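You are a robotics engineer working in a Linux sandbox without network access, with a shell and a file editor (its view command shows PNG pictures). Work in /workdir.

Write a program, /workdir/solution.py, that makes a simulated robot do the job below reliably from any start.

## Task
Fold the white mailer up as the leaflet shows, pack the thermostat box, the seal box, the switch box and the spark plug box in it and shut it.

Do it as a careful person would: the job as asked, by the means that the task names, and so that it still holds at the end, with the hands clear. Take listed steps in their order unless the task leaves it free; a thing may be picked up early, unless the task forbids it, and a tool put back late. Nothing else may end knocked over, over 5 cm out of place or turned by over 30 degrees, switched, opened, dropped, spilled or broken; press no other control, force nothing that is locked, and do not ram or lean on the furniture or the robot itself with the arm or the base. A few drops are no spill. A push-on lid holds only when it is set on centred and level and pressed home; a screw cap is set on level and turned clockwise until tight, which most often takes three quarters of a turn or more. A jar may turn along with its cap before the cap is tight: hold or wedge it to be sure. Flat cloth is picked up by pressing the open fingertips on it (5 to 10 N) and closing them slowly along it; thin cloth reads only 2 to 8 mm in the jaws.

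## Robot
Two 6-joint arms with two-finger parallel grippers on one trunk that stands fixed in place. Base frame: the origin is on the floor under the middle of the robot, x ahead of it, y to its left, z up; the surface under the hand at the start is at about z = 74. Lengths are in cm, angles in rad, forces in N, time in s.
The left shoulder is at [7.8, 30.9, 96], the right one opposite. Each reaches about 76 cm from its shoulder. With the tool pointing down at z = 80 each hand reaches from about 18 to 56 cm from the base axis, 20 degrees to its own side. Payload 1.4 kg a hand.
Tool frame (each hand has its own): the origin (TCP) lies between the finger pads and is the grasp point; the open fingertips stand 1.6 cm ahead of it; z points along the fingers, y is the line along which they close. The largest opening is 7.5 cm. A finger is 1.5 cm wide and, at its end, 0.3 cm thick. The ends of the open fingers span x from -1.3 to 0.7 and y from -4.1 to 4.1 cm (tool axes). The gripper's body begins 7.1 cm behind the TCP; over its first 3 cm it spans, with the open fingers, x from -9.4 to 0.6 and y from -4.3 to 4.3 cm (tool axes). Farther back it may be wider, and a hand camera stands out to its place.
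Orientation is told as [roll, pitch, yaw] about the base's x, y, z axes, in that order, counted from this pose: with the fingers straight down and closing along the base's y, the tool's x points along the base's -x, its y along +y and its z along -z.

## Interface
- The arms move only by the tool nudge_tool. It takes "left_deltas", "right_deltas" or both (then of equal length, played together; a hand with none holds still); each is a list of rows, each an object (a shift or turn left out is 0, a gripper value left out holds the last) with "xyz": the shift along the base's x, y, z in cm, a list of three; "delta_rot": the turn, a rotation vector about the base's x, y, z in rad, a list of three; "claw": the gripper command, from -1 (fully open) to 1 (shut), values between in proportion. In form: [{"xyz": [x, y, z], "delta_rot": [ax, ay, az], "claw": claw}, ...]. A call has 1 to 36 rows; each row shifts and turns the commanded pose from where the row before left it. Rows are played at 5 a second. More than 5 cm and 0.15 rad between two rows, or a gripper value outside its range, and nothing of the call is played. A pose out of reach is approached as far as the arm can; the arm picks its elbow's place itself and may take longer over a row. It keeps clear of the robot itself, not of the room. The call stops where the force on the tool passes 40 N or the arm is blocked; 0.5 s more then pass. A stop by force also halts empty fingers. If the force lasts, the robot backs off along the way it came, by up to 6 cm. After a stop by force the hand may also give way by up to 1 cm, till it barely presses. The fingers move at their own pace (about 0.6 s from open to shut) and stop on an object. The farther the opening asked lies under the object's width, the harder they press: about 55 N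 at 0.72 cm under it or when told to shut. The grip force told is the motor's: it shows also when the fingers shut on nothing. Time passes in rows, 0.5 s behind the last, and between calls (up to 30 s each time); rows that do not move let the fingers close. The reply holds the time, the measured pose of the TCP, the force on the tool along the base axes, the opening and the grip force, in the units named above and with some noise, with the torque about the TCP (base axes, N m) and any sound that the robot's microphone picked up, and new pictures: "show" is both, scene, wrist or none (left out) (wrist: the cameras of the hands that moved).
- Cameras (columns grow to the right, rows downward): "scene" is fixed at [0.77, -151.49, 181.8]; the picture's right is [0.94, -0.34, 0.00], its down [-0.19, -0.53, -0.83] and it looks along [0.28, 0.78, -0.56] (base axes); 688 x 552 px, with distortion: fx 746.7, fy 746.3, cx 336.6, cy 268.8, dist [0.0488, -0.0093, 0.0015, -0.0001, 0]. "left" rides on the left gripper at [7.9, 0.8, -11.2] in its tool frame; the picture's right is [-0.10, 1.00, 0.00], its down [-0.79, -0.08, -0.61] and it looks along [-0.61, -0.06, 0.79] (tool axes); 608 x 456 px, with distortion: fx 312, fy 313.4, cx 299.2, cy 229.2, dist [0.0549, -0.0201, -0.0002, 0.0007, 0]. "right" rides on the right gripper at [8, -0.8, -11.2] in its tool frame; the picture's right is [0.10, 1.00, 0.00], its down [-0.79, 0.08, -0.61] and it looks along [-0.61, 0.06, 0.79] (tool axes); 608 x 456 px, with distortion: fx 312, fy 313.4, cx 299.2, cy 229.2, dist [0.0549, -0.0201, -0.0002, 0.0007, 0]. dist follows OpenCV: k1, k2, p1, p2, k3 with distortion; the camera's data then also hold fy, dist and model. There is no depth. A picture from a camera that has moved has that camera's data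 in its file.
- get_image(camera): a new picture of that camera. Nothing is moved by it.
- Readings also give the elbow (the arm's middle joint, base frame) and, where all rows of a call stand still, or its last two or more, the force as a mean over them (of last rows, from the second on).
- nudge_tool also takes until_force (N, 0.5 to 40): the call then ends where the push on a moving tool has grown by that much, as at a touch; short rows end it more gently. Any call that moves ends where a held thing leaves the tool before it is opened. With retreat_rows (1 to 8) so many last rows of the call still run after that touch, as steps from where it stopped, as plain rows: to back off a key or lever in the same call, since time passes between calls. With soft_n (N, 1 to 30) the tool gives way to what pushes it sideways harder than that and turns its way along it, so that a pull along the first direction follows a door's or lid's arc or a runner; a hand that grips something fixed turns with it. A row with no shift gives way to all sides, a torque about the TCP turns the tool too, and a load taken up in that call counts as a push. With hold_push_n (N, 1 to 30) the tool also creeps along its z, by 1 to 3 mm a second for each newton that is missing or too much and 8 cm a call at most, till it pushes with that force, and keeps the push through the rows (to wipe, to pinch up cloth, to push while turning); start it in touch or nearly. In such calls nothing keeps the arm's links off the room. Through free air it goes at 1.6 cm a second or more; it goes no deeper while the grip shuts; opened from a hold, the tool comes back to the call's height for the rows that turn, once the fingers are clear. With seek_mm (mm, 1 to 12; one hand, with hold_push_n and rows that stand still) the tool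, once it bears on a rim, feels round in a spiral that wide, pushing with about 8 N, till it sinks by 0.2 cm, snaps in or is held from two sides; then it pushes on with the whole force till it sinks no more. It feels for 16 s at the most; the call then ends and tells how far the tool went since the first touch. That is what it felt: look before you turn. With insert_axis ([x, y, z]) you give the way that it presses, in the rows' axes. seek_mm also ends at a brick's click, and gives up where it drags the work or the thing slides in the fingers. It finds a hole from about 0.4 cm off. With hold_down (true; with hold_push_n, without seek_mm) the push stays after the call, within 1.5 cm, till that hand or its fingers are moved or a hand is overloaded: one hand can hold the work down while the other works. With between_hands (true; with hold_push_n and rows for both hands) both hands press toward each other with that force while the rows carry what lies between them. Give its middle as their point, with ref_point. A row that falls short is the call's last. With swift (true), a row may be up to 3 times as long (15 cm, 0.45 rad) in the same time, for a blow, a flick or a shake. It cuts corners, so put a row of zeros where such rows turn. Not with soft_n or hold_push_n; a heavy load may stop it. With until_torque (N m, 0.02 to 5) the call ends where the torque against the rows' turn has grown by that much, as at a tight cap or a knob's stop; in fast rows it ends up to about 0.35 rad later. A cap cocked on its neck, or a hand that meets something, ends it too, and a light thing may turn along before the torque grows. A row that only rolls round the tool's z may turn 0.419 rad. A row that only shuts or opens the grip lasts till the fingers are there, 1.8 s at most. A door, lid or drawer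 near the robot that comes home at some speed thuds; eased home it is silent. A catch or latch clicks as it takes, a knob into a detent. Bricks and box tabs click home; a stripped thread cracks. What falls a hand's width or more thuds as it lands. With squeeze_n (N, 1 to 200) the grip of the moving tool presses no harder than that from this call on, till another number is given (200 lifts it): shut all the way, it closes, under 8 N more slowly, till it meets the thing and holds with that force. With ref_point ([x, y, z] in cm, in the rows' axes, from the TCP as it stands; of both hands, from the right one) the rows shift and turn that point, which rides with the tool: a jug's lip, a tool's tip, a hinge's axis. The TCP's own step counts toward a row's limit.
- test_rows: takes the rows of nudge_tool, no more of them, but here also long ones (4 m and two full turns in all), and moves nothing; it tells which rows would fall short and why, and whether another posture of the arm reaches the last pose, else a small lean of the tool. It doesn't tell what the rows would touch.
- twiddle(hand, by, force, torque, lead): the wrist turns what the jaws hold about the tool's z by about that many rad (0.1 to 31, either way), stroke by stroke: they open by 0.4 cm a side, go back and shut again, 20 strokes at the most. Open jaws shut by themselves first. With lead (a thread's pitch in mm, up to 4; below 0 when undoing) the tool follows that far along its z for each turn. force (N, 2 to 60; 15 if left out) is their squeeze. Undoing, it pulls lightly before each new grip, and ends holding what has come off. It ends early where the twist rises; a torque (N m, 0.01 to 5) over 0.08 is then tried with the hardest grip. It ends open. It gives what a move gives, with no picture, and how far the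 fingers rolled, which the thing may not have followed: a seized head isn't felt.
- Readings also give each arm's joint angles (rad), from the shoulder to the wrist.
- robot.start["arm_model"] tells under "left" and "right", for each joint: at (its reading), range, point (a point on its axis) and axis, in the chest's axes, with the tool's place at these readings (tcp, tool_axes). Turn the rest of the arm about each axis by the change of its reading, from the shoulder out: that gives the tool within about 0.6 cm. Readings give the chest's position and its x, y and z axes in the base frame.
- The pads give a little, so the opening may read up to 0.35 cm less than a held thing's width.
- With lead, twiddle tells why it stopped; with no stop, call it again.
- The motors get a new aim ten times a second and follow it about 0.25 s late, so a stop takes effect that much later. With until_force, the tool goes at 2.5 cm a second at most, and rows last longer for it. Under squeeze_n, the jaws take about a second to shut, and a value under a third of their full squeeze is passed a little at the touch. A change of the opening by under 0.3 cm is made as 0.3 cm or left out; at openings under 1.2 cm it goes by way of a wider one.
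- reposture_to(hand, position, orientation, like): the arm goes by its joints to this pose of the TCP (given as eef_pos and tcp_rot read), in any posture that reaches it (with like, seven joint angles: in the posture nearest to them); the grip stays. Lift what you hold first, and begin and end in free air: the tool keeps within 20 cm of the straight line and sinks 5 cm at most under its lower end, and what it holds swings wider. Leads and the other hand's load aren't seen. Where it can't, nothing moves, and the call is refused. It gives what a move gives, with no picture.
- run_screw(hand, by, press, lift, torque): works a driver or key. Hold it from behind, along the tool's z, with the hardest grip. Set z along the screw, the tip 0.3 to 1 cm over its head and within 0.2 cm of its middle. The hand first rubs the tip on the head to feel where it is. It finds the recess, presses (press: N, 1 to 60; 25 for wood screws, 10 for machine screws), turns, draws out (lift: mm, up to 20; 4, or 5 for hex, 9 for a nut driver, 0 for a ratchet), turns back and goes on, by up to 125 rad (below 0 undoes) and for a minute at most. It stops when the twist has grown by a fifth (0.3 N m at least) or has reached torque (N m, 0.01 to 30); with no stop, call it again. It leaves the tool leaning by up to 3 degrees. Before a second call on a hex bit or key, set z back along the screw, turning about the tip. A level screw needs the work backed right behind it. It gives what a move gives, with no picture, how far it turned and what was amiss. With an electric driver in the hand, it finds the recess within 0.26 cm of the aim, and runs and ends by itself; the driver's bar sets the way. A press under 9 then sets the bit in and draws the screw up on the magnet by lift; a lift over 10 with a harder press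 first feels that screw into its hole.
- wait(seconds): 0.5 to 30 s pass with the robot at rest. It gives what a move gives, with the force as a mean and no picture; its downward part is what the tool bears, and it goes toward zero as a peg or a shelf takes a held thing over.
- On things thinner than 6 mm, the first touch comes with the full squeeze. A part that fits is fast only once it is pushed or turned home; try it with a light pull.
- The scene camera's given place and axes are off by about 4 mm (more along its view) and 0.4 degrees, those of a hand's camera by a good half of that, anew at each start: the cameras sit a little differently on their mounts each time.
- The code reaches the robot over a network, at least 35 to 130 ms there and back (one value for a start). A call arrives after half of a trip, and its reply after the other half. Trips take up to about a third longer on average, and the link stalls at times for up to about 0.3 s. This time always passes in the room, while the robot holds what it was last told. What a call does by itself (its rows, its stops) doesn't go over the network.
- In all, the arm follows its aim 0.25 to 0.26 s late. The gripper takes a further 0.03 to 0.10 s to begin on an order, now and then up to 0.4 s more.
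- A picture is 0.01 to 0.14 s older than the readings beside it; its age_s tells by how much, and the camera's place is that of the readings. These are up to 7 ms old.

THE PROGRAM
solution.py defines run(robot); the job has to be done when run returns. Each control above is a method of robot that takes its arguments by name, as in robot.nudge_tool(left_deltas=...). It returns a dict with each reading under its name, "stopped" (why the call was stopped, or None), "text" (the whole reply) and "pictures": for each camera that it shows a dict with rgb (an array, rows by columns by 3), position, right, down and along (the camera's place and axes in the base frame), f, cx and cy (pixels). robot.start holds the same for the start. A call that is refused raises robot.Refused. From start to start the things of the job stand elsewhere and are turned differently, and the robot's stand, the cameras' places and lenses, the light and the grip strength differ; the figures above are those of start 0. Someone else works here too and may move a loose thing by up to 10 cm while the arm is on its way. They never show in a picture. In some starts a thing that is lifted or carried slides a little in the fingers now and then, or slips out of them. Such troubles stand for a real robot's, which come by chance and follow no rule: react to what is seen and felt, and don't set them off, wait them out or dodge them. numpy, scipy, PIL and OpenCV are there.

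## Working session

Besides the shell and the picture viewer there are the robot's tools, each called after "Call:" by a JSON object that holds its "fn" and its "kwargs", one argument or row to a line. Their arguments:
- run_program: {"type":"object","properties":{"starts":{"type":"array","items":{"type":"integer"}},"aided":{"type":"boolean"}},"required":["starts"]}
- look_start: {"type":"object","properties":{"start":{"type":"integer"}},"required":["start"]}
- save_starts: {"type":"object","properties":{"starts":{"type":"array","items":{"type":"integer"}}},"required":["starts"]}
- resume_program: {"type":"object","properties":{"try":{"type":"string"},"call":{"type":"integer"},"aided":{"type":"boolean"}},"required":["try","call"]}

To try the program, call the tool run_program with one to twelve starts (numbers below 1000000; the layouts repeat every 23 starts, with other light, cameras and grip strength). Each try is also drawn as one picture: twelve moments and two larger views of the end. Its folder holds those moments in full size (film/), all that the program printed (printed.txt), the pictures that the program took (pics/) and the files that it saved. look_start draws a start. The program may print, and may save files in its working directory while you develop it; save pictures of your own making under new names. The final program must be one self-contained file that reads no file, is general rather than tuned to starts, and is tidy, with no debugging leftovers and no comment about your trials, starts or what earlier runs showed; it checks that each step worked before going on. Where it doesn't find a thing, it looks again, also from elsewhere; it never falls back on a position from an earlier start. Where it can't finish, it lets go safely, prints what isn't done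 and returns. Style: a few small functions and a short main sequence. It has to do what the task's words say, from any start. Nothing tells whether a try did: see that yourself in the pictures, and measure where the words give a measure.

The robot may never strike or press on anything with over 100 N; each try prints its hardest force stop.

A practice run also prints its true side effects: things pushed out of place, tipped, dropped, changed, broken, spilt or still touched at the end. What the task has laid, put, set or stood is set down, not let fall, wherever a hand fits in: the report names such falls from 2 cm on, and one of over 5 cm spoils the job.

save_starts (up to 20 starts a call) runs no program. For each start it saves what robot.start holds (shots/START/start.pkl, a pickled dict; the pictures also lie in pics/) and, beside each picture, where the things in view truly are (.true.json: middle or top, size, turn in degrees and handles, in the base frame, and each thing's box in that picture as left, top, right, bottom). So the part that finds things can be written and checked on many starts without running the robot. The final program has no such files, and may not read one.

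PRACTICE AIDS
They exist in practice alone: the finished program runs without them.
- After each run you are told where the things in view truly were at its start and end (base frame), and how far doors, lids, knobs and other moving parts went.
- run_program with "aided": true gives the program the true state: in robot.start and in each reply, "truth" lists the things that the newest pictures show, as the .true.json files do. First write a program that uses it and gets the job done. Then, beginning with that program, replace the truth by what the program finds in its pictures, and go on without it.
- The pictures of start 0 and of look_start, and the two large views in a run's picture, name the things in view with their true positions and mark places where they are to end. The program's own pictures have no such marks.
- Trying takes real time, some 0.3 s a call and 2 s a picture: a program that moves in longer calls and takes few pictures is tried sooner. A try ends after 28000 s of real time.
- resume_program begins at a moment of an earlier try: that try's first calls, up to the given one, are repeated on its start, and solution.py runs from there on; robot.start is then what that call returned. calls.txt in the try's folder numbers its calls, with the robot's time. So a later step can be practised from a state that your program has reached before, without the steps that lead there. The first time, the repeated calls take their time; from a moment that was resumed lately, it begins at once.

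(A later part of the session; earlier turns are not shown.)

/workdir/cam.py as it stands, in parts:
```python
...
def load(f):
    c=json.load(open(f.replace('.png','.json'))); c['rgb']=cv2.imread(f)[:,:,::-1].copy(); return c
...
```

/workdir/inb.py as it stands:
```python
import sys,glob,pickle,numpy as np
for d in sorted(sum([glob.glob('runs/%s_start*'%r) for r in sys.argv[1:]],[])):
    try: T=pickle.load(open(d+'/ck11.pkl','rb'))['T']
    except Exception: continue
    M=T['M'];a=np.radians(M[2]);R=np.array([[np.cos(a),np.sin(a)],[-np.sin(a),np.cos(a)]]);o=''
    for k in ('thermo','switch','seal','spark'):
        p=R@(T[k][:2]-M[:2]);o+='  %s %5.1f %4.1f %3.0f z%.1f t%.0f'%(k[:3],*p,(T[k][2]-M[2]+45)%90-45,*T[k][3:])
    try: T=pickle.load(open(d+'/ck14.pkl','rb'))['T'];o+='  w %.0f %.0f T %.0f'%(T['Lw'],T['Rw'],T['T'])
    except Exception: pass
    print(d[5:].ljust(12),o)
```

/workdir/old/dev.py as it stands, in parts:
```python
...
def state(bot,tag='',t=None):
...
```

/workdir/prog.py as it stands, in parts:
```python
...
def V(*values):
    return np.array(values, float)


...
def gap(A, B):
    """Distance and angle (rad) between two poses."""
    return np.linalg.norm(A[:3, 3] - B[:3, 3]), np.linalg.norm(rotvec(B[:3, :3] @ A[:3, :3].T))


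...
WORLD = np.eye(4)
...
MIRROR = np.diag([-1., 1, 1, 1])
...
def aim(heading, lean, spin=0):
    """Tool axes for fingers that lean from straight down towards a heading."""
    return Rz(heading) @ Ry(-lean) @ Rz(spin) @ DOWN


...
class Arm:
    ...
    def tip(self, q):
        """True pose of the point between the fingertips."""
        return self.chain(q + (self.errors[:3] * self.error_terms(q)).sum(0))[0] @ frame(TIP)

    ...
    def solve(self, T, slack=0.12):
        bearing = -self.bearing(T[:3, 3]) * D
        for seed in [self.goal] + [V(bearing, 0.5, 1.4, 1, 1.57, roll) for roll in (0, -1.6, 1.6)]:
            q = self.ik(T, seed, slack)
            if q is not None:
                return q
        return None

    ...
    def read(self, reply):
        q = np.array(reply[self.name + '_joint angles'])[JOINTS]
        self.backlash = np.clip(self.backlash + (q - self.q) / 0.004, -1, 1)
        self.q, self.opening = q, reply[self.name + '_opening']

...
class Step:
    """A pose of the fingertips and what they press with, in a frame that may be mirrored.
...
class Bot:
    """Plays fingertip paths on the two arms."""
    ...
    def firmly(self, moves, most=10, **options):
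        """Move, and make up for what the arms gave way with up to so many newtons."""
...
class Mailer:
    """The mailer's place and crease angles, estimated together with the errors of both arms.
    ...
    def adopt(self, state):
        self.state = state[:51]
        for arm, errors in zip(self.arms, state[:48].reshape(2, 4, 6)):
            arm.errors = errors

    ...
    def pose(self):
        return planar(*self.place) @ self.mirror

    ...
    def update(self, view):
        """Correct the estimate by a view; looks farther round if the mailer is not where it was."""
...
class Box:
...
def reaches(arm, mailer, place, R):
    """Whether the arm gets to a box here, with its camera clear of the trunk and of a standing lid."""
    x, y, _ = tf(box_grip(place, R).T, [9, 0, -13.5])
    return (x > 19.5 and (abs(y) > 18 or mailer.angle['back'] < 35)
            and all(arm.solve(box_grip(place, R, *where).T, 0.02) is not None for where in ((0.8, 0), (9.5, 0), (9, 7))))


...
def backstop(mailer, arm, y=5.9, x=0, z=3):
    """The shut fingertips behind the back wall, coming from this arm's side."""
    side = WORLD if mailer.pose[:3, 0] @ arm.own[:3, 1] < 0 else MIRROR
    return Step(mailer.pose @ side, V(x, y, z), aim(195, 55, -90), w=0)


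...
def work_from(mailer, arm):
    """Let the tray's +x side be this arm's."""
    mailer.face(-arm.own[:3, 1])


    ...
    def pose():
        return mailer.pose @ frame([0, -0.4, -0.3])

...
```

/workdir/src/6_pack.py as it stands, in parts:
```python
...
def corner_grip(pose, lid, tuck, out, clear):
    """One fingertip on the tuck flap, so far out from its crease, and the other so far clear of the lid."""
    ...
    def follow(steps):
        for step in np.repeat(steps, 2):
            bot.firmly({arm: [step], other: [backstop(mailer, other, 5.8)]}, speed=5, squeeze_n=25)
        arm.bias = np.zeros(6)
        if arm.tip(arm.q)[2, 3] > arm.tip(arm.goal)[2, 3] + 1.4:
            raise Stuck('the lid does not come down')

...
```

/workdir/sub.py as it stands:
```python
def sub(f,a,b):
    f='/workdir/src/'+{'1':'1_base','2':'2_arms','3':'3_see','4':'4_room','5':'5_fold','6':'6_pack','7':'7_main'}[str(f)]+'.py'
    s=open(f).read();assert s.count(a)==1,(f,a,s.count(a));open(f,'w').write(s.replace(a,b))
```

```bash
cd /workdir && cat > rb.py <<'EOF'
import pickle, numpy as np
from prog import *
np.set_printoptions(precision=2, suppress=True, linewidth=200)
ck=pickle.load(open('runs/064_start13/ck13.pkl','rb'))
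class R: start=ck['start']
bot=Bot(R)
for a,d in zip(bot.arms,ck['arms']): a.__dict__.update(d)
M=Mailer(bot.arms); M.__dict__.update(ck['mailer']); M.adopt(M.state)
arm=bot.right
print(arm.low,arm.high, M.place)
work_from(M,bot.left)
for X in (38,40.5,43):
  for yaw in (-98,-90,-82):
    M.state[48:51]=X,0,yaw
    for h,l in ((195,55),(195,45),(188,55),(188,45)):
      o=[]
      for y,x,z in ((6.8,16,6),(8.3,11,3),(8.3,1,3),(5.8,0,3)):
        T=Step(M.pose@MIRROR if M.pose[:3,0]@arm.own[:3,1]>0 else M.pose,V(x,y,z),aim(h,l,-90)).T
        q=arm.solve(T,0.5)
        o.append('None' if q is None else '%4.1fdeg j%d %.2f'%(gap(arm.tip(q),T)[1]/D,np.argmin(np.minimum(q-arm.low,arm.high-q)),np.min(np.minimum(q-arm.low,arm.high-q))))
      print(X,yaw,h,l,o, q)
EOF
python3 rb.py | cut -c1-170; grep -n "^565\|^589" runs/064_start13/log.txt | cut -c1-300; grep -n "^565 \|^564 " runs/064_start13/calls.txt | cut -c1-300
```

```text
[-2.58 -1.54  0.03 -1.54  0.03 -2.06] [3.02 2.06 3.05 1.54 3.11 2.06] [ 42.42   0.65 -90.21]
38 -98 195 55 [' 0.0deg j4 0.59', ' 0.0deg j4 0.58', ' 0.0deg j4 0.60', ' 0.0deg j4 0.61'] [0.35 1.01 1.44 0.32 0.64 0.32]
38 -98 195 45 [' 0.0deg j3 0.73', ' 0.0deg j4 0.75', ' 0.0deg j4 0.77', ' 0.0deg j4 0.78'] [0.39 0.98 1.39 0.45 0.82 0.32]
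38 -98 188 55 [' 0.0deg j4 0.58', ' 0.0deg j4 0.58', ' 0.0deg j4 0.63', ' 0.0deg j4 0.65'] [0.35 0.93 1.62 0.06 0.68 0.51]
38 -98 188 45 [' 0.0deg j4 0.75', ' 0.0deg j4 0.76', ' 0.0deg j4 0.80', ' 0.0deg j4 0.82'] [0.39 0.9  1.55 0.25 0.85 0.47]
38 -90 195 55 [' 0.0deg j3 0.32', ' 0.0deg j3 0.46', ' 0.0deg j4 0.58', ' 0.0deg j4 0.58'] [0.37 1.13 1.16 0.63 0.62 0.13]
38 -90 195 45 [' 0.0deg j3 0.46', ' 0.0deg j3 0.56', ' 0.0deg j3 0.70', ' 0.0deg j4 0.76'] [0.41 1.09 1.15 0.69 0.8  0.16]
38 -90 188 55 [' 0.0deg j3 0.56', ' 0.0deg j4 0.58', ' 0.0deg j4 0.60', ' 0.0deg j4 0.61'] [0.37 1.03 1.4  0.34 0.64 0.32]
38 -90 188 45 [' 0.0deg j3 0.64', ' 0.0deg j4 0.75', ' 0.0deg j4 0.77', ' 0.0deg j4 0.78'] [0.41 1.   1.34 0.47 0.82 0.32]
38 -82 195 55 [' 3.0deg j3 0.04', ' 2.5deg j3 0.04', 'None', ' 0.0deg j3 0.55'] [ 0.4   1.32  0.79  0.99  0.61 -0.07]
38 -82 195 45 [' 0.0deg j3 0.10', ' 0.0deg j3 0.13', ' 0.0deg j2 0.21', ' 0.0deg j3 0.58'] [ 0.44  1.24  0.84  0.96  0.79 -0.  ]
38 -82 188 55 [' 0.0deg j3 0.18', ' 0.0deg j3 0.35', ' 0.0deg j4 0.58', ' 0.0deg j4 0.58'] [0.39 1.16 1.12 0.65 0.62 0.13]
38 -82 188 45 [' 0.0deg j3 0.34', ' 0.0deg j3 0.46', ' 0.0deg j3 0.66', ' 0.0deg j4 0.76'] [0.43 1.11 1.1  0.71 0.8  0.15]
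40.5 -98 195 55 [' 0.0deg j3 0.56', ' 0.0deg j4 0.58', ' 0.0deg j4 0.59', ' 0.0deg j4 0.60'] [0.33 1.1  1.25 0.44 0.64 0.3 ]
40.5 -98 195 45 [' 0.0deg j3 0.64', ' 0.0deg j3 0.74', ' 0.0deg j4 0.77', ' 0.0deg j4 0.78'] [0.38 1.07 1.2  0.56 0.81 0.29]
40.5 -98 188 55 [' 0.0deg j4 0.58', ' 0.0deg j4 0.58', ' 0.0deg j4 0.63', ' 0.0deg j4 0.64'] [0.33 1.   1.47 0.17 0.68 0.48]
40.5 -98 188 45 [' 0.0deg j4 0.75', ' 0.0deg j4 0.76', ' 0.0deg j4 0.80', ' 0.0deg j4 0.81'] [0.37 0.98 1.38 0.35 0.85 0.45]
40.5 -90 195 55 [' 0.0deg j3 0.16', ' 0.0deg j3 0.26', ' 0.0deg j2 0.49', ' 0.0deg j4 0.58'] [0.36 1.25 0.91 0.78 0.62 0.1 ]
40.5 -90 195 45 [' 0.0deg j3 0.33', ' 0.0deg j3 0.40', ' 0.0deg j3 0.49', ' 0.0deg j3 0.70'] [0.4  1.21 0.9  0.83 0.79 0.13]
40.5 -90 188 55 [' 0.0deg j3 0.46', ' 0.0deg j4 0.58', ' 0.0deg j4 0.59', ' 0.0deg j4 0.60'] [0.35 1.12 1.21 0.47 0.64 0.29]
40.5 -90 188 45 [' 0.0deg j3 0.54', ' 0.0deg j3 0.66', ' 0.0deg j4 0.77', ' 0.0deg j4 0.78'] [0.39 1.09 1.15 0.59 0.81 0.29]
40.5 -82 195 55 [' 7.0deg j3 0.04', 'None', 'None', 'None'] None
40.5 -82 195 45 [' 3.7deg j3 0.04', 'None', 'None', ' 0.1deg j2 0.21'] [ 0.42  1.53  0.24  1.28  0.79 -0.03]
40.5 -82 188 55 [' 1.9deg j3 0.04', 'None', ' 0.1deg j2 0.21', ' 0.0deg j4 0.58'] [0.37 1.28 0.85 0.82 0.62 0.1 ]
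40.5 -82 188 45 [' 0.0deg j3 0.13', ' 0.3deg j3 0.16', ' 0.1deg j2 0.21', ' 0.0deg j3 0.67'] [0.41 1.24 0.84 0.86 0.79 0.13]
43 -98 195 55 [' 0.0deg j3 0.45', ' 0.0deg j3 0.58', ' 0.0deg j4 0.59', ' 0.0deg j4 0.60'] [0.32 1.2  1.03 0.58 0.63 0.27]
43 -98 195 45 [' 0.0deg j3 0.54', ' 0.0deg j3 0.62', ' 0.0deg j2 0.66', ' 0.0deg j4 0.77'] [0.36 1.18 0.96 0.7  0.81 0.27]
43 -98 188 55 [' 0.0deg j4 0.58', ' 0.0deg j4 0.58', ' 0.0deg j4 0.62', ' 0.0deg j4 0.64'] [0.32 1.09 1.29 0.28 0.67 0.46]
43 -98 188 45 [' 0.0deg j3 0.74', ' 0.0deg j4 0.76', ' 0.0deg j4 0.79', ' 0.0deg j4 0.81'] [0.36 1.07 1.19 0.47 0.84 0.43]
43 -90 195 55 [' 2.2deg j3 0.04', 'None', 'None', ' 0.0deg j2 0.46'] [0.34 1.46 0.49 1.02 0.61 0.07]
43 -90 195 45 [' 0.0deg j3 0.11', 'None', 'None', ' 0.0deg j2 0.44'] [0.38 1.42 0.48 1.06 0.79 0.11]
43 -90 188 55 [' 0.0deg j3 0.31', ' 0.0deg j3 0.44', ' 0.0deg j4 0.59', ' 0.0deg j4 0.60'] [0.34 1.23 0.97 0.61 0.63 0.27]
43 -90 188 45 [' 0.0deg j3 0.41', ' 0.0deg j3 0.49', ' 0.0deg j2 0.50', ' 0.0deg j4 0.77'] [0.37 1.21 0.9  0.73 0.81 0.27]
43 -82 195 55 ['None', 'None', 'None', 'None'] None
43 -82 195 45 ['None', 'None', 'None', 'None'] None
43 -82 188 55 ['None', 'None', 'None', ' 0.1deg j2 0.21'] [0.36 1.58 0.24 1.15 0.61 0.07]
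43 -82 188 45 ['None', 'None', 'None', ' 0.2deg j2 0.21'] [0.39 1.53 0.24 1.18 0.79 0.11]
560:565 t930 fold_tuck:1439>brace:1229>travel:336 R(-16.1 9.9 5.1)e(-0.1 3.2 -0.9)F(3 -7 1)o0.00 |  
587:589 t967 fold_tuck:1439>brace:1229>travel:336 R(-16.2 10.4 5.0)e(-0.2 3.7 -1.0)F(1 -6 -1)o0.00 |  
564:564 926.8 s nudge_tool
565:565 930.4 s nudge_tool
```

```bash
cd /workdir && T=100 ./SH 064 14 | head -34 | awk 'NR%2==0 || NR<10'; python3 inb.py 064
```

```text
483 shut:1484 L(0.1 5.0 19.1)e(0.1 0.1 -0.1)F(-3 6 2)o4.39
484 L(-0.1 5.1 17.3)e(-0.1 0.3 0.9)F(-2 6 4)o4.39 Lid=5 T=58 
485 L(-0.1 4.7 16.9)e(-0.1 -0.1 0.6)F(1 -0 4)o4.39 
486 L(-0.2 4.3 16.3)e(-0.2 -0.2 0.9)F(0 4 7)o4.41 Lid=8 T=78 
487 L(-0.1 4.3 15.9)e(-0.1 -0.2 0.5)F(1 -0 9)o4.41 T=86 
488 L(-0.2 3.5 15.2)e(-0.2 -0.3 0.7)F(-0 3 8)o4.41 Lid=13 T=107 
489 L(-0.1 3.6 14.3)e(-0.1 -0.2 -0.2)F(-0 -1 6)o4.41 Lid=6 T=121 
490 L(0.1 3.3 12.1)e(0.1 0.3 -2.2)F(-1 -0 1)o4.13 Lid=0 T=131 >>r2
491 L(0.0 3.3 12.1)e(0.0 0.3 -2.2)F(-3 5 1)o4.15 
492 L(0.5 2.4 12.6)e(0.5 -0.7 -1.6)F(-3 5 1)o4.19 M(39.9 -0.2 -94 z0.4 t3) spark(40.7 -2.3 -96 z4.3 t3) 
494 L(-0.2 1.6 13.8)e(-0.2 -0.2 -0.1)F(0 -1 -4)o3.99 M(39.8 -1.4 -94 z1.2 t9) spark(40.1 -3.4 -95 z5.3 t9) 
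496 L(0.1 0.4 12.7)e(0.1 0.1 -0.0)F(-1 5 -1)o3.94 M(39.1 -0.6 -93 z0.7 t6) spark(39.6 -2.6 -95 z4.7 t6) 
498 L(-0.1 -0.8 11.5)e(-0.1 0.1 0.0)F(-0 1 3)o3.93 M(37.6 -0.7 -94 z0.2 t1) 
500 L(-0.1 -1.4 10.6)e(-0.1 0.3 0.3)F(1 1 4)o4.00 
502 L(-0.1 -1.7 9.6)e(-0.1 0.4 0.4)F(-2 4 1)o4.36 
504 L(-0.2 -1.6 8.6)e(-0.2 0.5 0.3)F(-2 4 2)o4.46 
506 L(0.0 -2.5 8.1)e(0.0 0.1 0.6)F(1 -2 9)o4.82 
508 L(0.0 -2.2 8.0)e(0.0 0.8 0.8)F(0 -2 18)o4.81 M(36.0 -0.6 -95 z0.3 t2) spark(37.1 -2.7 -97 z4.2 t2) 
510 L(-0.7 -2.0 8.5)e(-0.7 1.7 1.5)F(3 -0 17)o5.19 
512 L(-0.5 -1.6 8.1)e(-0.5 2.8 2.2)F(2 -0 21)o5.21 
540 shut:1484 L(-0.2 5.2 19.5)e(-0.2 0.3 0.3)F(-3 6 2)o4.39
542 L(-0.2 4.8 16.4)e(-0.2 0.0 0.1)F(-3 5 2)o4.39 
064_start11    the  -3.1  1.6  -1 z1.6 t0  swi   2.9  1.0   1 z1.6 t0  sea  -4.2  0.7  -1 z3.8 t0  spa   2.1  0.9  -1 z4.0 t0  w 94 95 T 50
064_start12    the  -3.3  0.9   0 z1.6 t0  swi   2.8  1.3   0 z1.6 t0  sea  -4.1  0.9  -1 z3.8 t0  spa   2.4  1.2  -2 z4.0 t0  w 96 96 T 49
064_start13    the  -3.0  1.3   0 z1.6 t0  swi   2.8  1.1   1 z1.6 t0  sea  -4.0  0.9  -1 z3.8 t0  spa   2.4  1.0  -2 z4.0 t0
064_start14    the  -3.1  0.7   0 z1.6 t0  swi   3.1  1.3   1 z1.6 t0  sea  -4.2  1.3   0 z3.8 t0  spa   2.2  1.1  -1 z4.0 t0  w 96 96 T 48
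064_start2     the  -3.1  1.3   0 z1.6 t0  swi   2.9  0.9   1 z1.6 t0  sea  -4.2  1.0  -2 z3.8 t0  spa   2.2  1.0  -2 z4.0 t0  w 98 98 T 49
064_start7     the  -3.1  1.4   1 z1.6 t0  swi   2.9  1.4   0 z1.6 t0  sea  -4.1  0.9   0 z3.8 t0  spa   2.4  0.8  -1 z4.0 t0  w 99 96 T 49
```

```bash
cd /workdir && for s in 2 7 12; do echo == $s; T=100 ./SH 064 $s | sed -E 's/ spark\([^)]*\)//' | sed -n '2,15p;26,33p' | cut -c1-100; done; T=100 ./SH 064 14 | sed -n '33,44p' | cut -c1-100
```

```text
== 2
552 L(0.0 4.6 17.2)e(0.0 -0.2 0.9)F(-2 5 4)o4.41 Lid=3 T=69 
553 L(-0.1 4.6 16.4)e(-0.1 -0.2 0.1)F(1 2 6)o4.41 T=84 
554 L(-0.0 4.4 16.0)e(-0.0 -0.1 0.6)F(-0 4 6)o4.41 T=96 
555 L(0.0 4.4 15.8)e(0.0 -0.1 0.4)F(4 -5 4)o4.41 
556 L(-0.0 3.8 14.8)e(-0.0 0.0 0.4)F(-0 4 6)o4.41 Lid=8 T=116 
557 L(-0.0 3.8 14.8)e(-0.0 0.0 0.3)F(-0 4 7)o4.41 
558 L(0.0 3.0 14.5)e(0.0 -0.0 0.2)F(-0 3 7)o4.12 B=90 Lid=12 
559 L(-0.1 3.3 14.6)e(-0.1 0.3 0.4)F(4 -6 5)o4.12 
560 L(-0.1 0.9 13.9)e(-0.1 -0.9 0.1)F(-2 6 2)o3.85 M(41.8 -0.7 -94) 
561 L(-0.0 0.9 13.6)e(-0.0 -0.9 -0.2)F(-0 1 1)o3.85 
562 L(-0.1 0.5 13.5)e(-0.1 0.2 0.7)F(-1 4 4)o3.84 Lid=16 
563 L(0.0 0.4 13.1)e(0.0 0.1 0.4)F(1 0 7)o3.84 
564 L(-0.0 -1.1 11.7)e(-0.0 -0.2 0.3)F(-0 1 5)o3.86 Lid=33 
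565 L(-0.1 -0.9 11.7)e(-0.1 -0.0 0.2)F(3 -5 2)o3.86 
576 L(0.9 -3.3 6.9)e(0.9 0.4 -0.2)F(2 -2 2)o5.17 M(41.7 -0.5 -94) T=99 
577 L(0.6 -3.3 7.0)e(0.6 0.5 -0.1)F(3 -2 2)o5.17 
578 L(0.5 -3.5 5.9)e(0.5 0.8 0.1)F(3 -3 3)o5.18 Lid=92 T=88 
579 L(0.4 -3.7 5.8)e(0.4 0.6 0.0)F(-0 3 9)o5.18 
580 shut:1492 L(-0.1 -4.1 14.8)e(-0.1 0.2 0.2)F(0 -1 -2)o5.17
== 7
540 L(-0.2 4.6 17.3)e(-0.2 -0.2 0.9)F(-3 5 4)o4.40 Lid=2 T=68 B=90 
541 L(-0.1 4.6 16.6)e(-0.1 -0.2 0.2)F(-1 1 4)o4.40 T=80 
542 L(-0.1 4.6 16.1)e(-0.1 0.1 0.7)F(-1 2 5)o4.40 T=90 
543 L(-0.1 4.4 15.0)e(-0.1 -0.1 -0.4)F(-1 4 6)o4.40 T=112 
544 L(-0.2 4.1 15.1)e(-0.2 0.3 0.6)F(-1 3 5)o4.40 
545 L(-0.2 3.9 14.9)e(-0.2 0.1 0.4)F(1 -1 6)o4.40 Lid=5 
546 L(-0.1 2.2 13.8)e(-0.1 -0.8 -0.4)F(-1 2 7)o4.12 Lid=17 T=116 
547 L(0.0 3.1 14.3)e(0.0 0.1 0.1)F(-1 3 5)o4.12 Lid=10 
548 L(-0.4 1.0 14.5)e(-0.4 -0.8 0.7)F(-1 5 3)o3.81 Lid=16 T=101 
549 L(-0.2 1.3 14.2)e(-0.2 -0.5 0.4)F(-1 -0 5)o3.81 T=104 
550 L(-0.1 0.2 12.6)e(-0.1 -0.1 -0.2)F(-0 3 4)o3.84 Lid=23 T=116 
551 L(-0.1 0.1 12.6)e(-0.1 -0.2 -0.2)F(-2 4 3)o3.84 
552 L(-0.0 -0.5 12.0)e(-0.0 0.4 0.5)F(-2 2 3)o3.94 Lid=28 
553 L(-0.0 -0.7 11.8)e(-0.0 0.3 0.3)F(2 -1 7)o3.94 
564 L(-0.4 -2.1 7.6)e(-0.4 0.9 0.5)F(1 -3 4)o3.66 
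565 L(-0.2 -2.6 7.3)e(-0.2 0.5 0.1)F(-1 0 4)o3.66 Lid=73 
566 L(0.7 -3.6 6.6)e(0.7 0.1 -0.5)F(1 -2 2)o5.15 M(40.7 0.7 -94) Lid=81 T=97 
567 L(0.7 -3.9 6.7)e(0.7 -0.1 -0.4)F(-1 1 -1)o5.15 
568 L(0.6 -4.1 5.8)e(0.6 0.2 -0.1)F(1 -3 4)o5.15 Lid=91 T=88 
569 L(0.4 -4.3 5.8)e(0.4 0.0 -0.1)F(4 -3 5)o5.15 
570 shut:1492 L(0.2 -4.2 14.4)e(0.2 0.1 -0.2)F(1 0 -1)o5.15
== 12
585 L(-0.1 4.8 17.2)e(-0.1 -0.0 0.9)F(-1 4 4)o4.39 T=63 
586 L(-0.1 4.7 16.8)e(-0.1 -0.0 0.5)F(1 1 4)o4.39 T=71 
587 L(-0.0 4.2 15.5)e(-0.0 -0.3 0.1)F(-0 3 6)o4.39 Lid=5 T=94 
588 L(-0.1 4.3 15.6)e(-0.1 -0.2 0.2)F(1 -0 6)o4.39 
589 L(-0.1 4.0 14.8)e(-0.1 0.2 0.3)F(-2 3 4)o4.39 T=110 
590 L(-0.0 4.0 14.7)e(-0.0 0.1 0.3)F(0 0 7)o4.39 
591 L(-0.0 2.6 13.3)e(-0.0 -0.4 -0.9)F(-1 3 3)o4.10 T=120 
592 L(0.1 3.0 13.8)e(0.1 0.0 -0.4)F(-2 2 2)o4.10 T=116 
593 L(-0.0 1.3 13.9)e(-0.0 -0.5 0.0)F(-1 6 1)o3.85 Lid=11 T=109 
594 L(0.1 1.4 13.9)e(0.1 -0.4 0.1)F(-2 4 2)o3.83 
595 L(0.1 0.4 13.4)e(0.1 0.2 0.6)F(-1 3 3)o3.83 Lid=18 
596 L(0.0 0.4 13.0)e(0.0 0.1 0.2)F(1 1 6)o3.83 T=113 
597 L(-0.1 -0.9 11.4)e(-0.1 0.1 -0.1)F(-1 3 3)o3.94 Lid=32 
598 L(-0.2 -0.8 11.5)e(-0.2 0.1 -0.0)F(1 -0 0)o3.94 
609 L(-0.3 -2.3 7.4)e(-0.3 0.7 0.3)F(2 -4 5)o3.64 
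610 L(-0.2 -2.4 7.4)e(-0.2 0.7 0.2)F(-2 1 1)o3.64 
611 L(0.4 -3.4 6.9)e(0.4 0.3 -0.1)F(1 -4 3)o5.17 M(40.0 3.0 -88) Lid=76 T=100 
612 L(0.3 -3.6 7.0)e(0.3 0.1 -0.1)F(3 -2 3)o5.17 
613 L(0.5 -3.6 5.7)e(0.5 0.7 -0.2)F(2 -3 3)o5.17 Lid=90 T=89 
614 L(0.3 -4.0 5.8)e(0.3 0.3 -0.1)F(0 2 0)o5.17 
615 shut:1492 L(-0.1 -4.3 14.5)e(-0.1 0.0 -0.1)F(0 -1 -2)o5.17
541 L(0.0 4.6 16.5)e(0.0 -0.2 0.1)F(-2 5 2)o4.39 T=78 
542 L(-0.2 4.8 16.4)e(-0.2 0.0 0.1)F(-3 5 2)o4.39 
543 L(-0.2 4.6 16.1)e(-0.2 0.1 0.7)F(-1 3 4)o4.39 T=89 
544 L(-0.1 4.3 15.4)e(-0.1 -0.2 -0.0)F(-3 3 6)o4.41 T=110 
545 L(-0.2 3.9 15.4)e(-0.2 0.1 0.9)F(-3 4 4)o4.41 Lid=14 
546 L(-0.1 3.8 15.2)e(-0.1 0.0 0.7)F(3 -6 3)o4.41 
547 L(0.1 2.5 13.1)e(0.1 -0.5 -1.2)F(-1 3 4)o4.12 T=127 
548 L(0.2 3.0 13.6)e(0.2 -0.0 -0.7)F(-0 -2 -0)o4.12 Lid=10 
549 L(0.1 0.9 14.1)e(0.1 -0.9 0.3)F(-1 4 2)o3.83 Lid=15 T=106 
550 L(0.2 1.0 13.4)e(0.2 -0.8 -0.4)F(2 0 4)o3.82 T=113 
551 L(0.1 0.4 12.8)e(0.1 0.1 0.1)F(-1 3 1)o3.83 Lid=19 T=120 
552 L(0.1 0.3 12.8)e(0.1 0.1 0.0)F(2 -3 0)o3.83 
```

```bash
cd /workdir && cat > e3.py <<'EOF'
from sub import sub
sub(6, """    follow([corner_grip(pose(), lid + more, tuck, out, clear)
            for more, tuck, out, clear in ((0, 75, 2.3, 2.1), (1, 98, 2.3, 2), (3, 114, 2.8, 1.5), (4, 112, 3.4, 0.8))])
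""", """    bend = [corner_grip(pose(), lid + more, tuck, out, clear)
            for more, tuck, out, clear in ((0, 75, 2.3, 2.1), (1, 98, 2.3, 2), (3, 114, 2.8, 1.5), (4, 114, 3.4, 0.8))]
""")
sub(6, "    follow(down + feed)\n", "    follow(bend[:3])\n    follow(bend[3:] + down + feed)\n")
sub(5, '''    """The shut fingertips behind the back wall, coming from this arm's side."""
    side = WORLD if mailer.pose[:3, 0] @ arm.own[:3, 1] < 0 else MIRROR
    return Step(mailer.pose @ side, V(x, y, z), aim(195, 55, -90), w=0)
''', '''    """The shut fingertips behind the back wall, from this arm's side and as slantwise as it reaches."""
    side = mailer.pose @ (WORLD if mailer.pose[:3, 0] @ arm.own[:3, 1] < 0 else MIRROR)
    for heading in range(195, 179, -3):
        q = arm.solve(Step(side, V(7, 8.3, 3), aim(heading, 55, -90)).T, 0.01)
        if q is not None and q[2] > 0.8 and q[3] < 1.25:
            break
    return Step(side, V(x, y, z), aim(heading, 55, -90), w=0)
''')
sub(5, "backstop(mailer, arm, 8.3, x + 1), backstop(mailer, arm, y, x)", "backstop(mailer, arm, 8.3, 7), backstop(mailer, arm, y, x)")
sub(6, """        for step in np.repeat(steps, 2):
            bot.firmly({arm: [step], other: [backstop(mailer, other, 5.8)]}, speed=5, squeeze_n=25)
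""", """        behind = backstop(mailer, other, 5.8)
        for step in np.repeat(steps, 2):
            bot.firmly({arm: [step], other: [behind]}, speed=5, squeeze_n=25)
""")
EOF
python3 e3.py && ./build && cat > rb2.py <<'EOF'
exec(open('rb.py').read().split('for X in')[0])
import time
for X in (38,40.5,43):
  for yaw in (-98,-90,-82):
    M.state[48:51]=X,0,yaw
    for arm in bot.arms:
      o=[];t=time.time()
      for y,x,z in ((6.8,16,6),(8.3,11,3),(8.3,7,3),(5.8,0,3)):
        T=backstop(M,arm,y,x,z).T
        q=arm.solve(T,0.5)
        o.append('None' if q is None else '%3.1f j%d %.2f'%(gap(arm.tip(q),T)[1]/D,np.argmin(np.minimum(q-arm.low,arm.high-q)),np.min(np.minimum(q-arm.low,arm.high-q))))
      z=M.pose[:3,:3].T@T[:3,2]
      print(X,yaw,arm.name,round(np.arctan2(-z[1],abs(z[0]))/D),o,'%.2f'%(time.time()-t))
EOF
python3 rb2.py; EVERY=4 timeout 500 python3 mock.py 0,4 2>&1 | grep -v park | tail -12 | cut -c1-200
```

```text
[-2.58 -1.54  0.03 -1.54  0.03 -2.06] [3.02 2.06 3.05 1.54 3.11 2.06] [ 42.42   0.65 -90.21]
38 -98 left 6 ['0.0 j3 0.22', '0.0 j3 0.40', '0.0 j3 0.55', '0.0 j4 0.63'] 0.33
38 -98 right 15 ['0.0 j4 0.59', '0.0 j4 0.58', '0.0 j4 0.58', '0.0 j4 0.61'] 0.03
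38 -90 left 15 ['0.0 j3 0.26', '0.0 j3 0.41', '0.0 j3 0.53', '0.0 j4 0.62'] 0.03
38 -90 right 15 ['0.0 j3 0.32', '0.0 j3 0.46', '0.0 j4 0.58', '0.0 j4 0.58'] 0.03
38 -82 left 15 ['0.0 j3 0.60', '0.0 j4 0.62', '0.0 j4 0.62', '0.0 j4 0.65'] 0.03
38 -82 right 6 ['0.0 j3 0.27', '0.0 j3 0.45', '0.0 j4 0.58', '0.0 j4 0.59'] 0.32
40.5 -98 left 0 ['0.0 j3 0.32', '0.0 j3 0.52', '0.0 j4 0.62', '0.0 j4 0.65'] 0.85
40.5 -98 right 15 ['0.0 j3 0.56', '0.0 j4 0.58', '0.0 j4 0.58', '0.0 j4 0.60'] 0.03
40.5 -90 left 9 ['0.0 j3 0.36', '0.0 j3 0.52', '0.0 j4 0.62', '0.0 j4 0.64'] 0.06
40.5 -90 right 12 ['0.0 j3 0.29', '0.0 j3 0.43', '0.0 j3 0.56', '0.0 j4 0.59'] 0.04
40.5 -82 left 15 ['0.0 j3 0.51', '0.0 j4 0.62', '0.0 j4 0.62', '0.0 j4 0.64'] 0.03
40.5 -82 right 0 ['0.0 j3 0.37', '0.0 j3 0.57', '0.0 j4 0.58', '0.0 j4 0.61'] 0.87
43 -98 left 0 ['0.4 j3 0.04', '0.4 j2 0.12', '0.0 j2 0.44', '0.0 j4 0.64'] 1.37
43 -98 right 15 ['0.0 j3 0.45', '0.0 j3 0.58', '0.0 j4 0.58', '0.0 j4 0.60'] 0.03
43 -90 left 6 ['0.0 j3 0.35', '0.0 j3 0.50', '0.0 j4 0.62', '0.0 j4 0.65'] 0.38
43 -90 right 6 ['0.0 j3 0.40', '0.0 j3 0.55', '0.0 j4 0.58', '0.0 j4 0.61'] 0.37
43 -82 left 15 ['0.0 j3 0.40', '0.0 j3 0.52', '0.0 j4 0.62', '0.0 j4 0.64'] 0.03
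43 -82 right 0 ['0.4 j3 0.10', '0.4 j2 0.28', '0.0 j2 0.44', '0.0 j4 0.60'] 1.38
   [fold_side:1338, stand_back:1244, brace:1233] {r +wing: (0.0, f3-1)}
   not ok fold the left wing
   not ok fold the right wing
   not ok shut the lid
start 0 time 718 calls 330 pics 113 place [ 40.5   0.  -90. ]
   [fold_side:1338, stand_back:1244, brace:1233] {l +wing: (0.0, f3+1)}
   not ok fold the left wing
   not ok fold the right wing
   not ok shut the lid
start 4 time 761 calls 350 pics 123 place [ 40.5   0.  -90. ]
```

```bash
cd /workdir && cat > e4.py <<'EOF'
from sub import sub
sub(5, """    for heading in range(195, 179, -3):
        q = arm.solve(Step(side, V(7, 8.3, 3), aim(heading, 55, -90)).T, 0.01)
        if q is not None and q[2] > 0.8 and q[3] < 1.25:
""", """    for heading in range(195, 179, -3):
        q = arm.solve(Step(side, V(11, 8.3, 3), aim(heading, 55, -90)).T, 0.01)
        if q is not None and q[3] < 1.33:
""")
EOF
python3 e4.py && ./build && python3 rb2.py | grep -v ' 15 ' ; STOP='' ./build dev
```

```text
[-2.58 -1.54  0.03 -1.54  0.03 -2.06] [3.02 2.06 3.05 1.54 3.11 2.06] [ 42.42   0.65 -90.21]
38 -98 left 9 ['0.0 j3 0.08', '0.0 j3 0.24', '0.0 j3 0.40', '0.0 j4 0.62'] 0.11
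38 -82 right 9 ['0.0 j3 0.14', '0.0 j3 0.29', '0.0 j3 0.45', '0.0 j4 0.58'] 0.27
40.5 -98 left 3 ['0.0 j3 0.17', '0.0 j3 0.34', '0.0 j3 0.52', '0.0 j4 0.63'] 0.94
40.5 -90 left 12 ['0.0 j3 0.24', '0.0 j3 0.38', '0.0 j3 0.50', '0.0 j4 0.63'] 0.05
40.5 -82 right 3 ['0.0 j3 0.22', '0.0 j3 0.40', '0.0 j3 0.57', '0.0 j4 0.59'] 0.94
43 -98 left 0 ['0.4 j3 0.04', '0.4 j2 0.12', '0.0 j2 0.44', '0.0 j4 0.64'] 1.48
43 -90 left 9 ['0.0 j3 0.20', '0.0 j3 0.31', '0.0 j3 0.45', '0.0 j4 0.64'] 0.59
43 -90 right 9 ['0.0 j3 0.25', '0.0 j3 0.36', '0.0 j3 0.50', '0.0 j4 0.59'] 0.58
43 -82 right 0 ['0.4 j3 0.10', '0.4 j2 0.28', '0.0 j2 0.44', '0.0 j4 0.60'] 1.49
```

```bash
cd /workdir && sed -i 's/q\[3\] < 1.33/q[3] < 1.28/' src/5_fold.py && STOP='' ./build dev && mkdir -p bak/src_065 && cp src/* bak/src_065/
```

```text
(no output)
```

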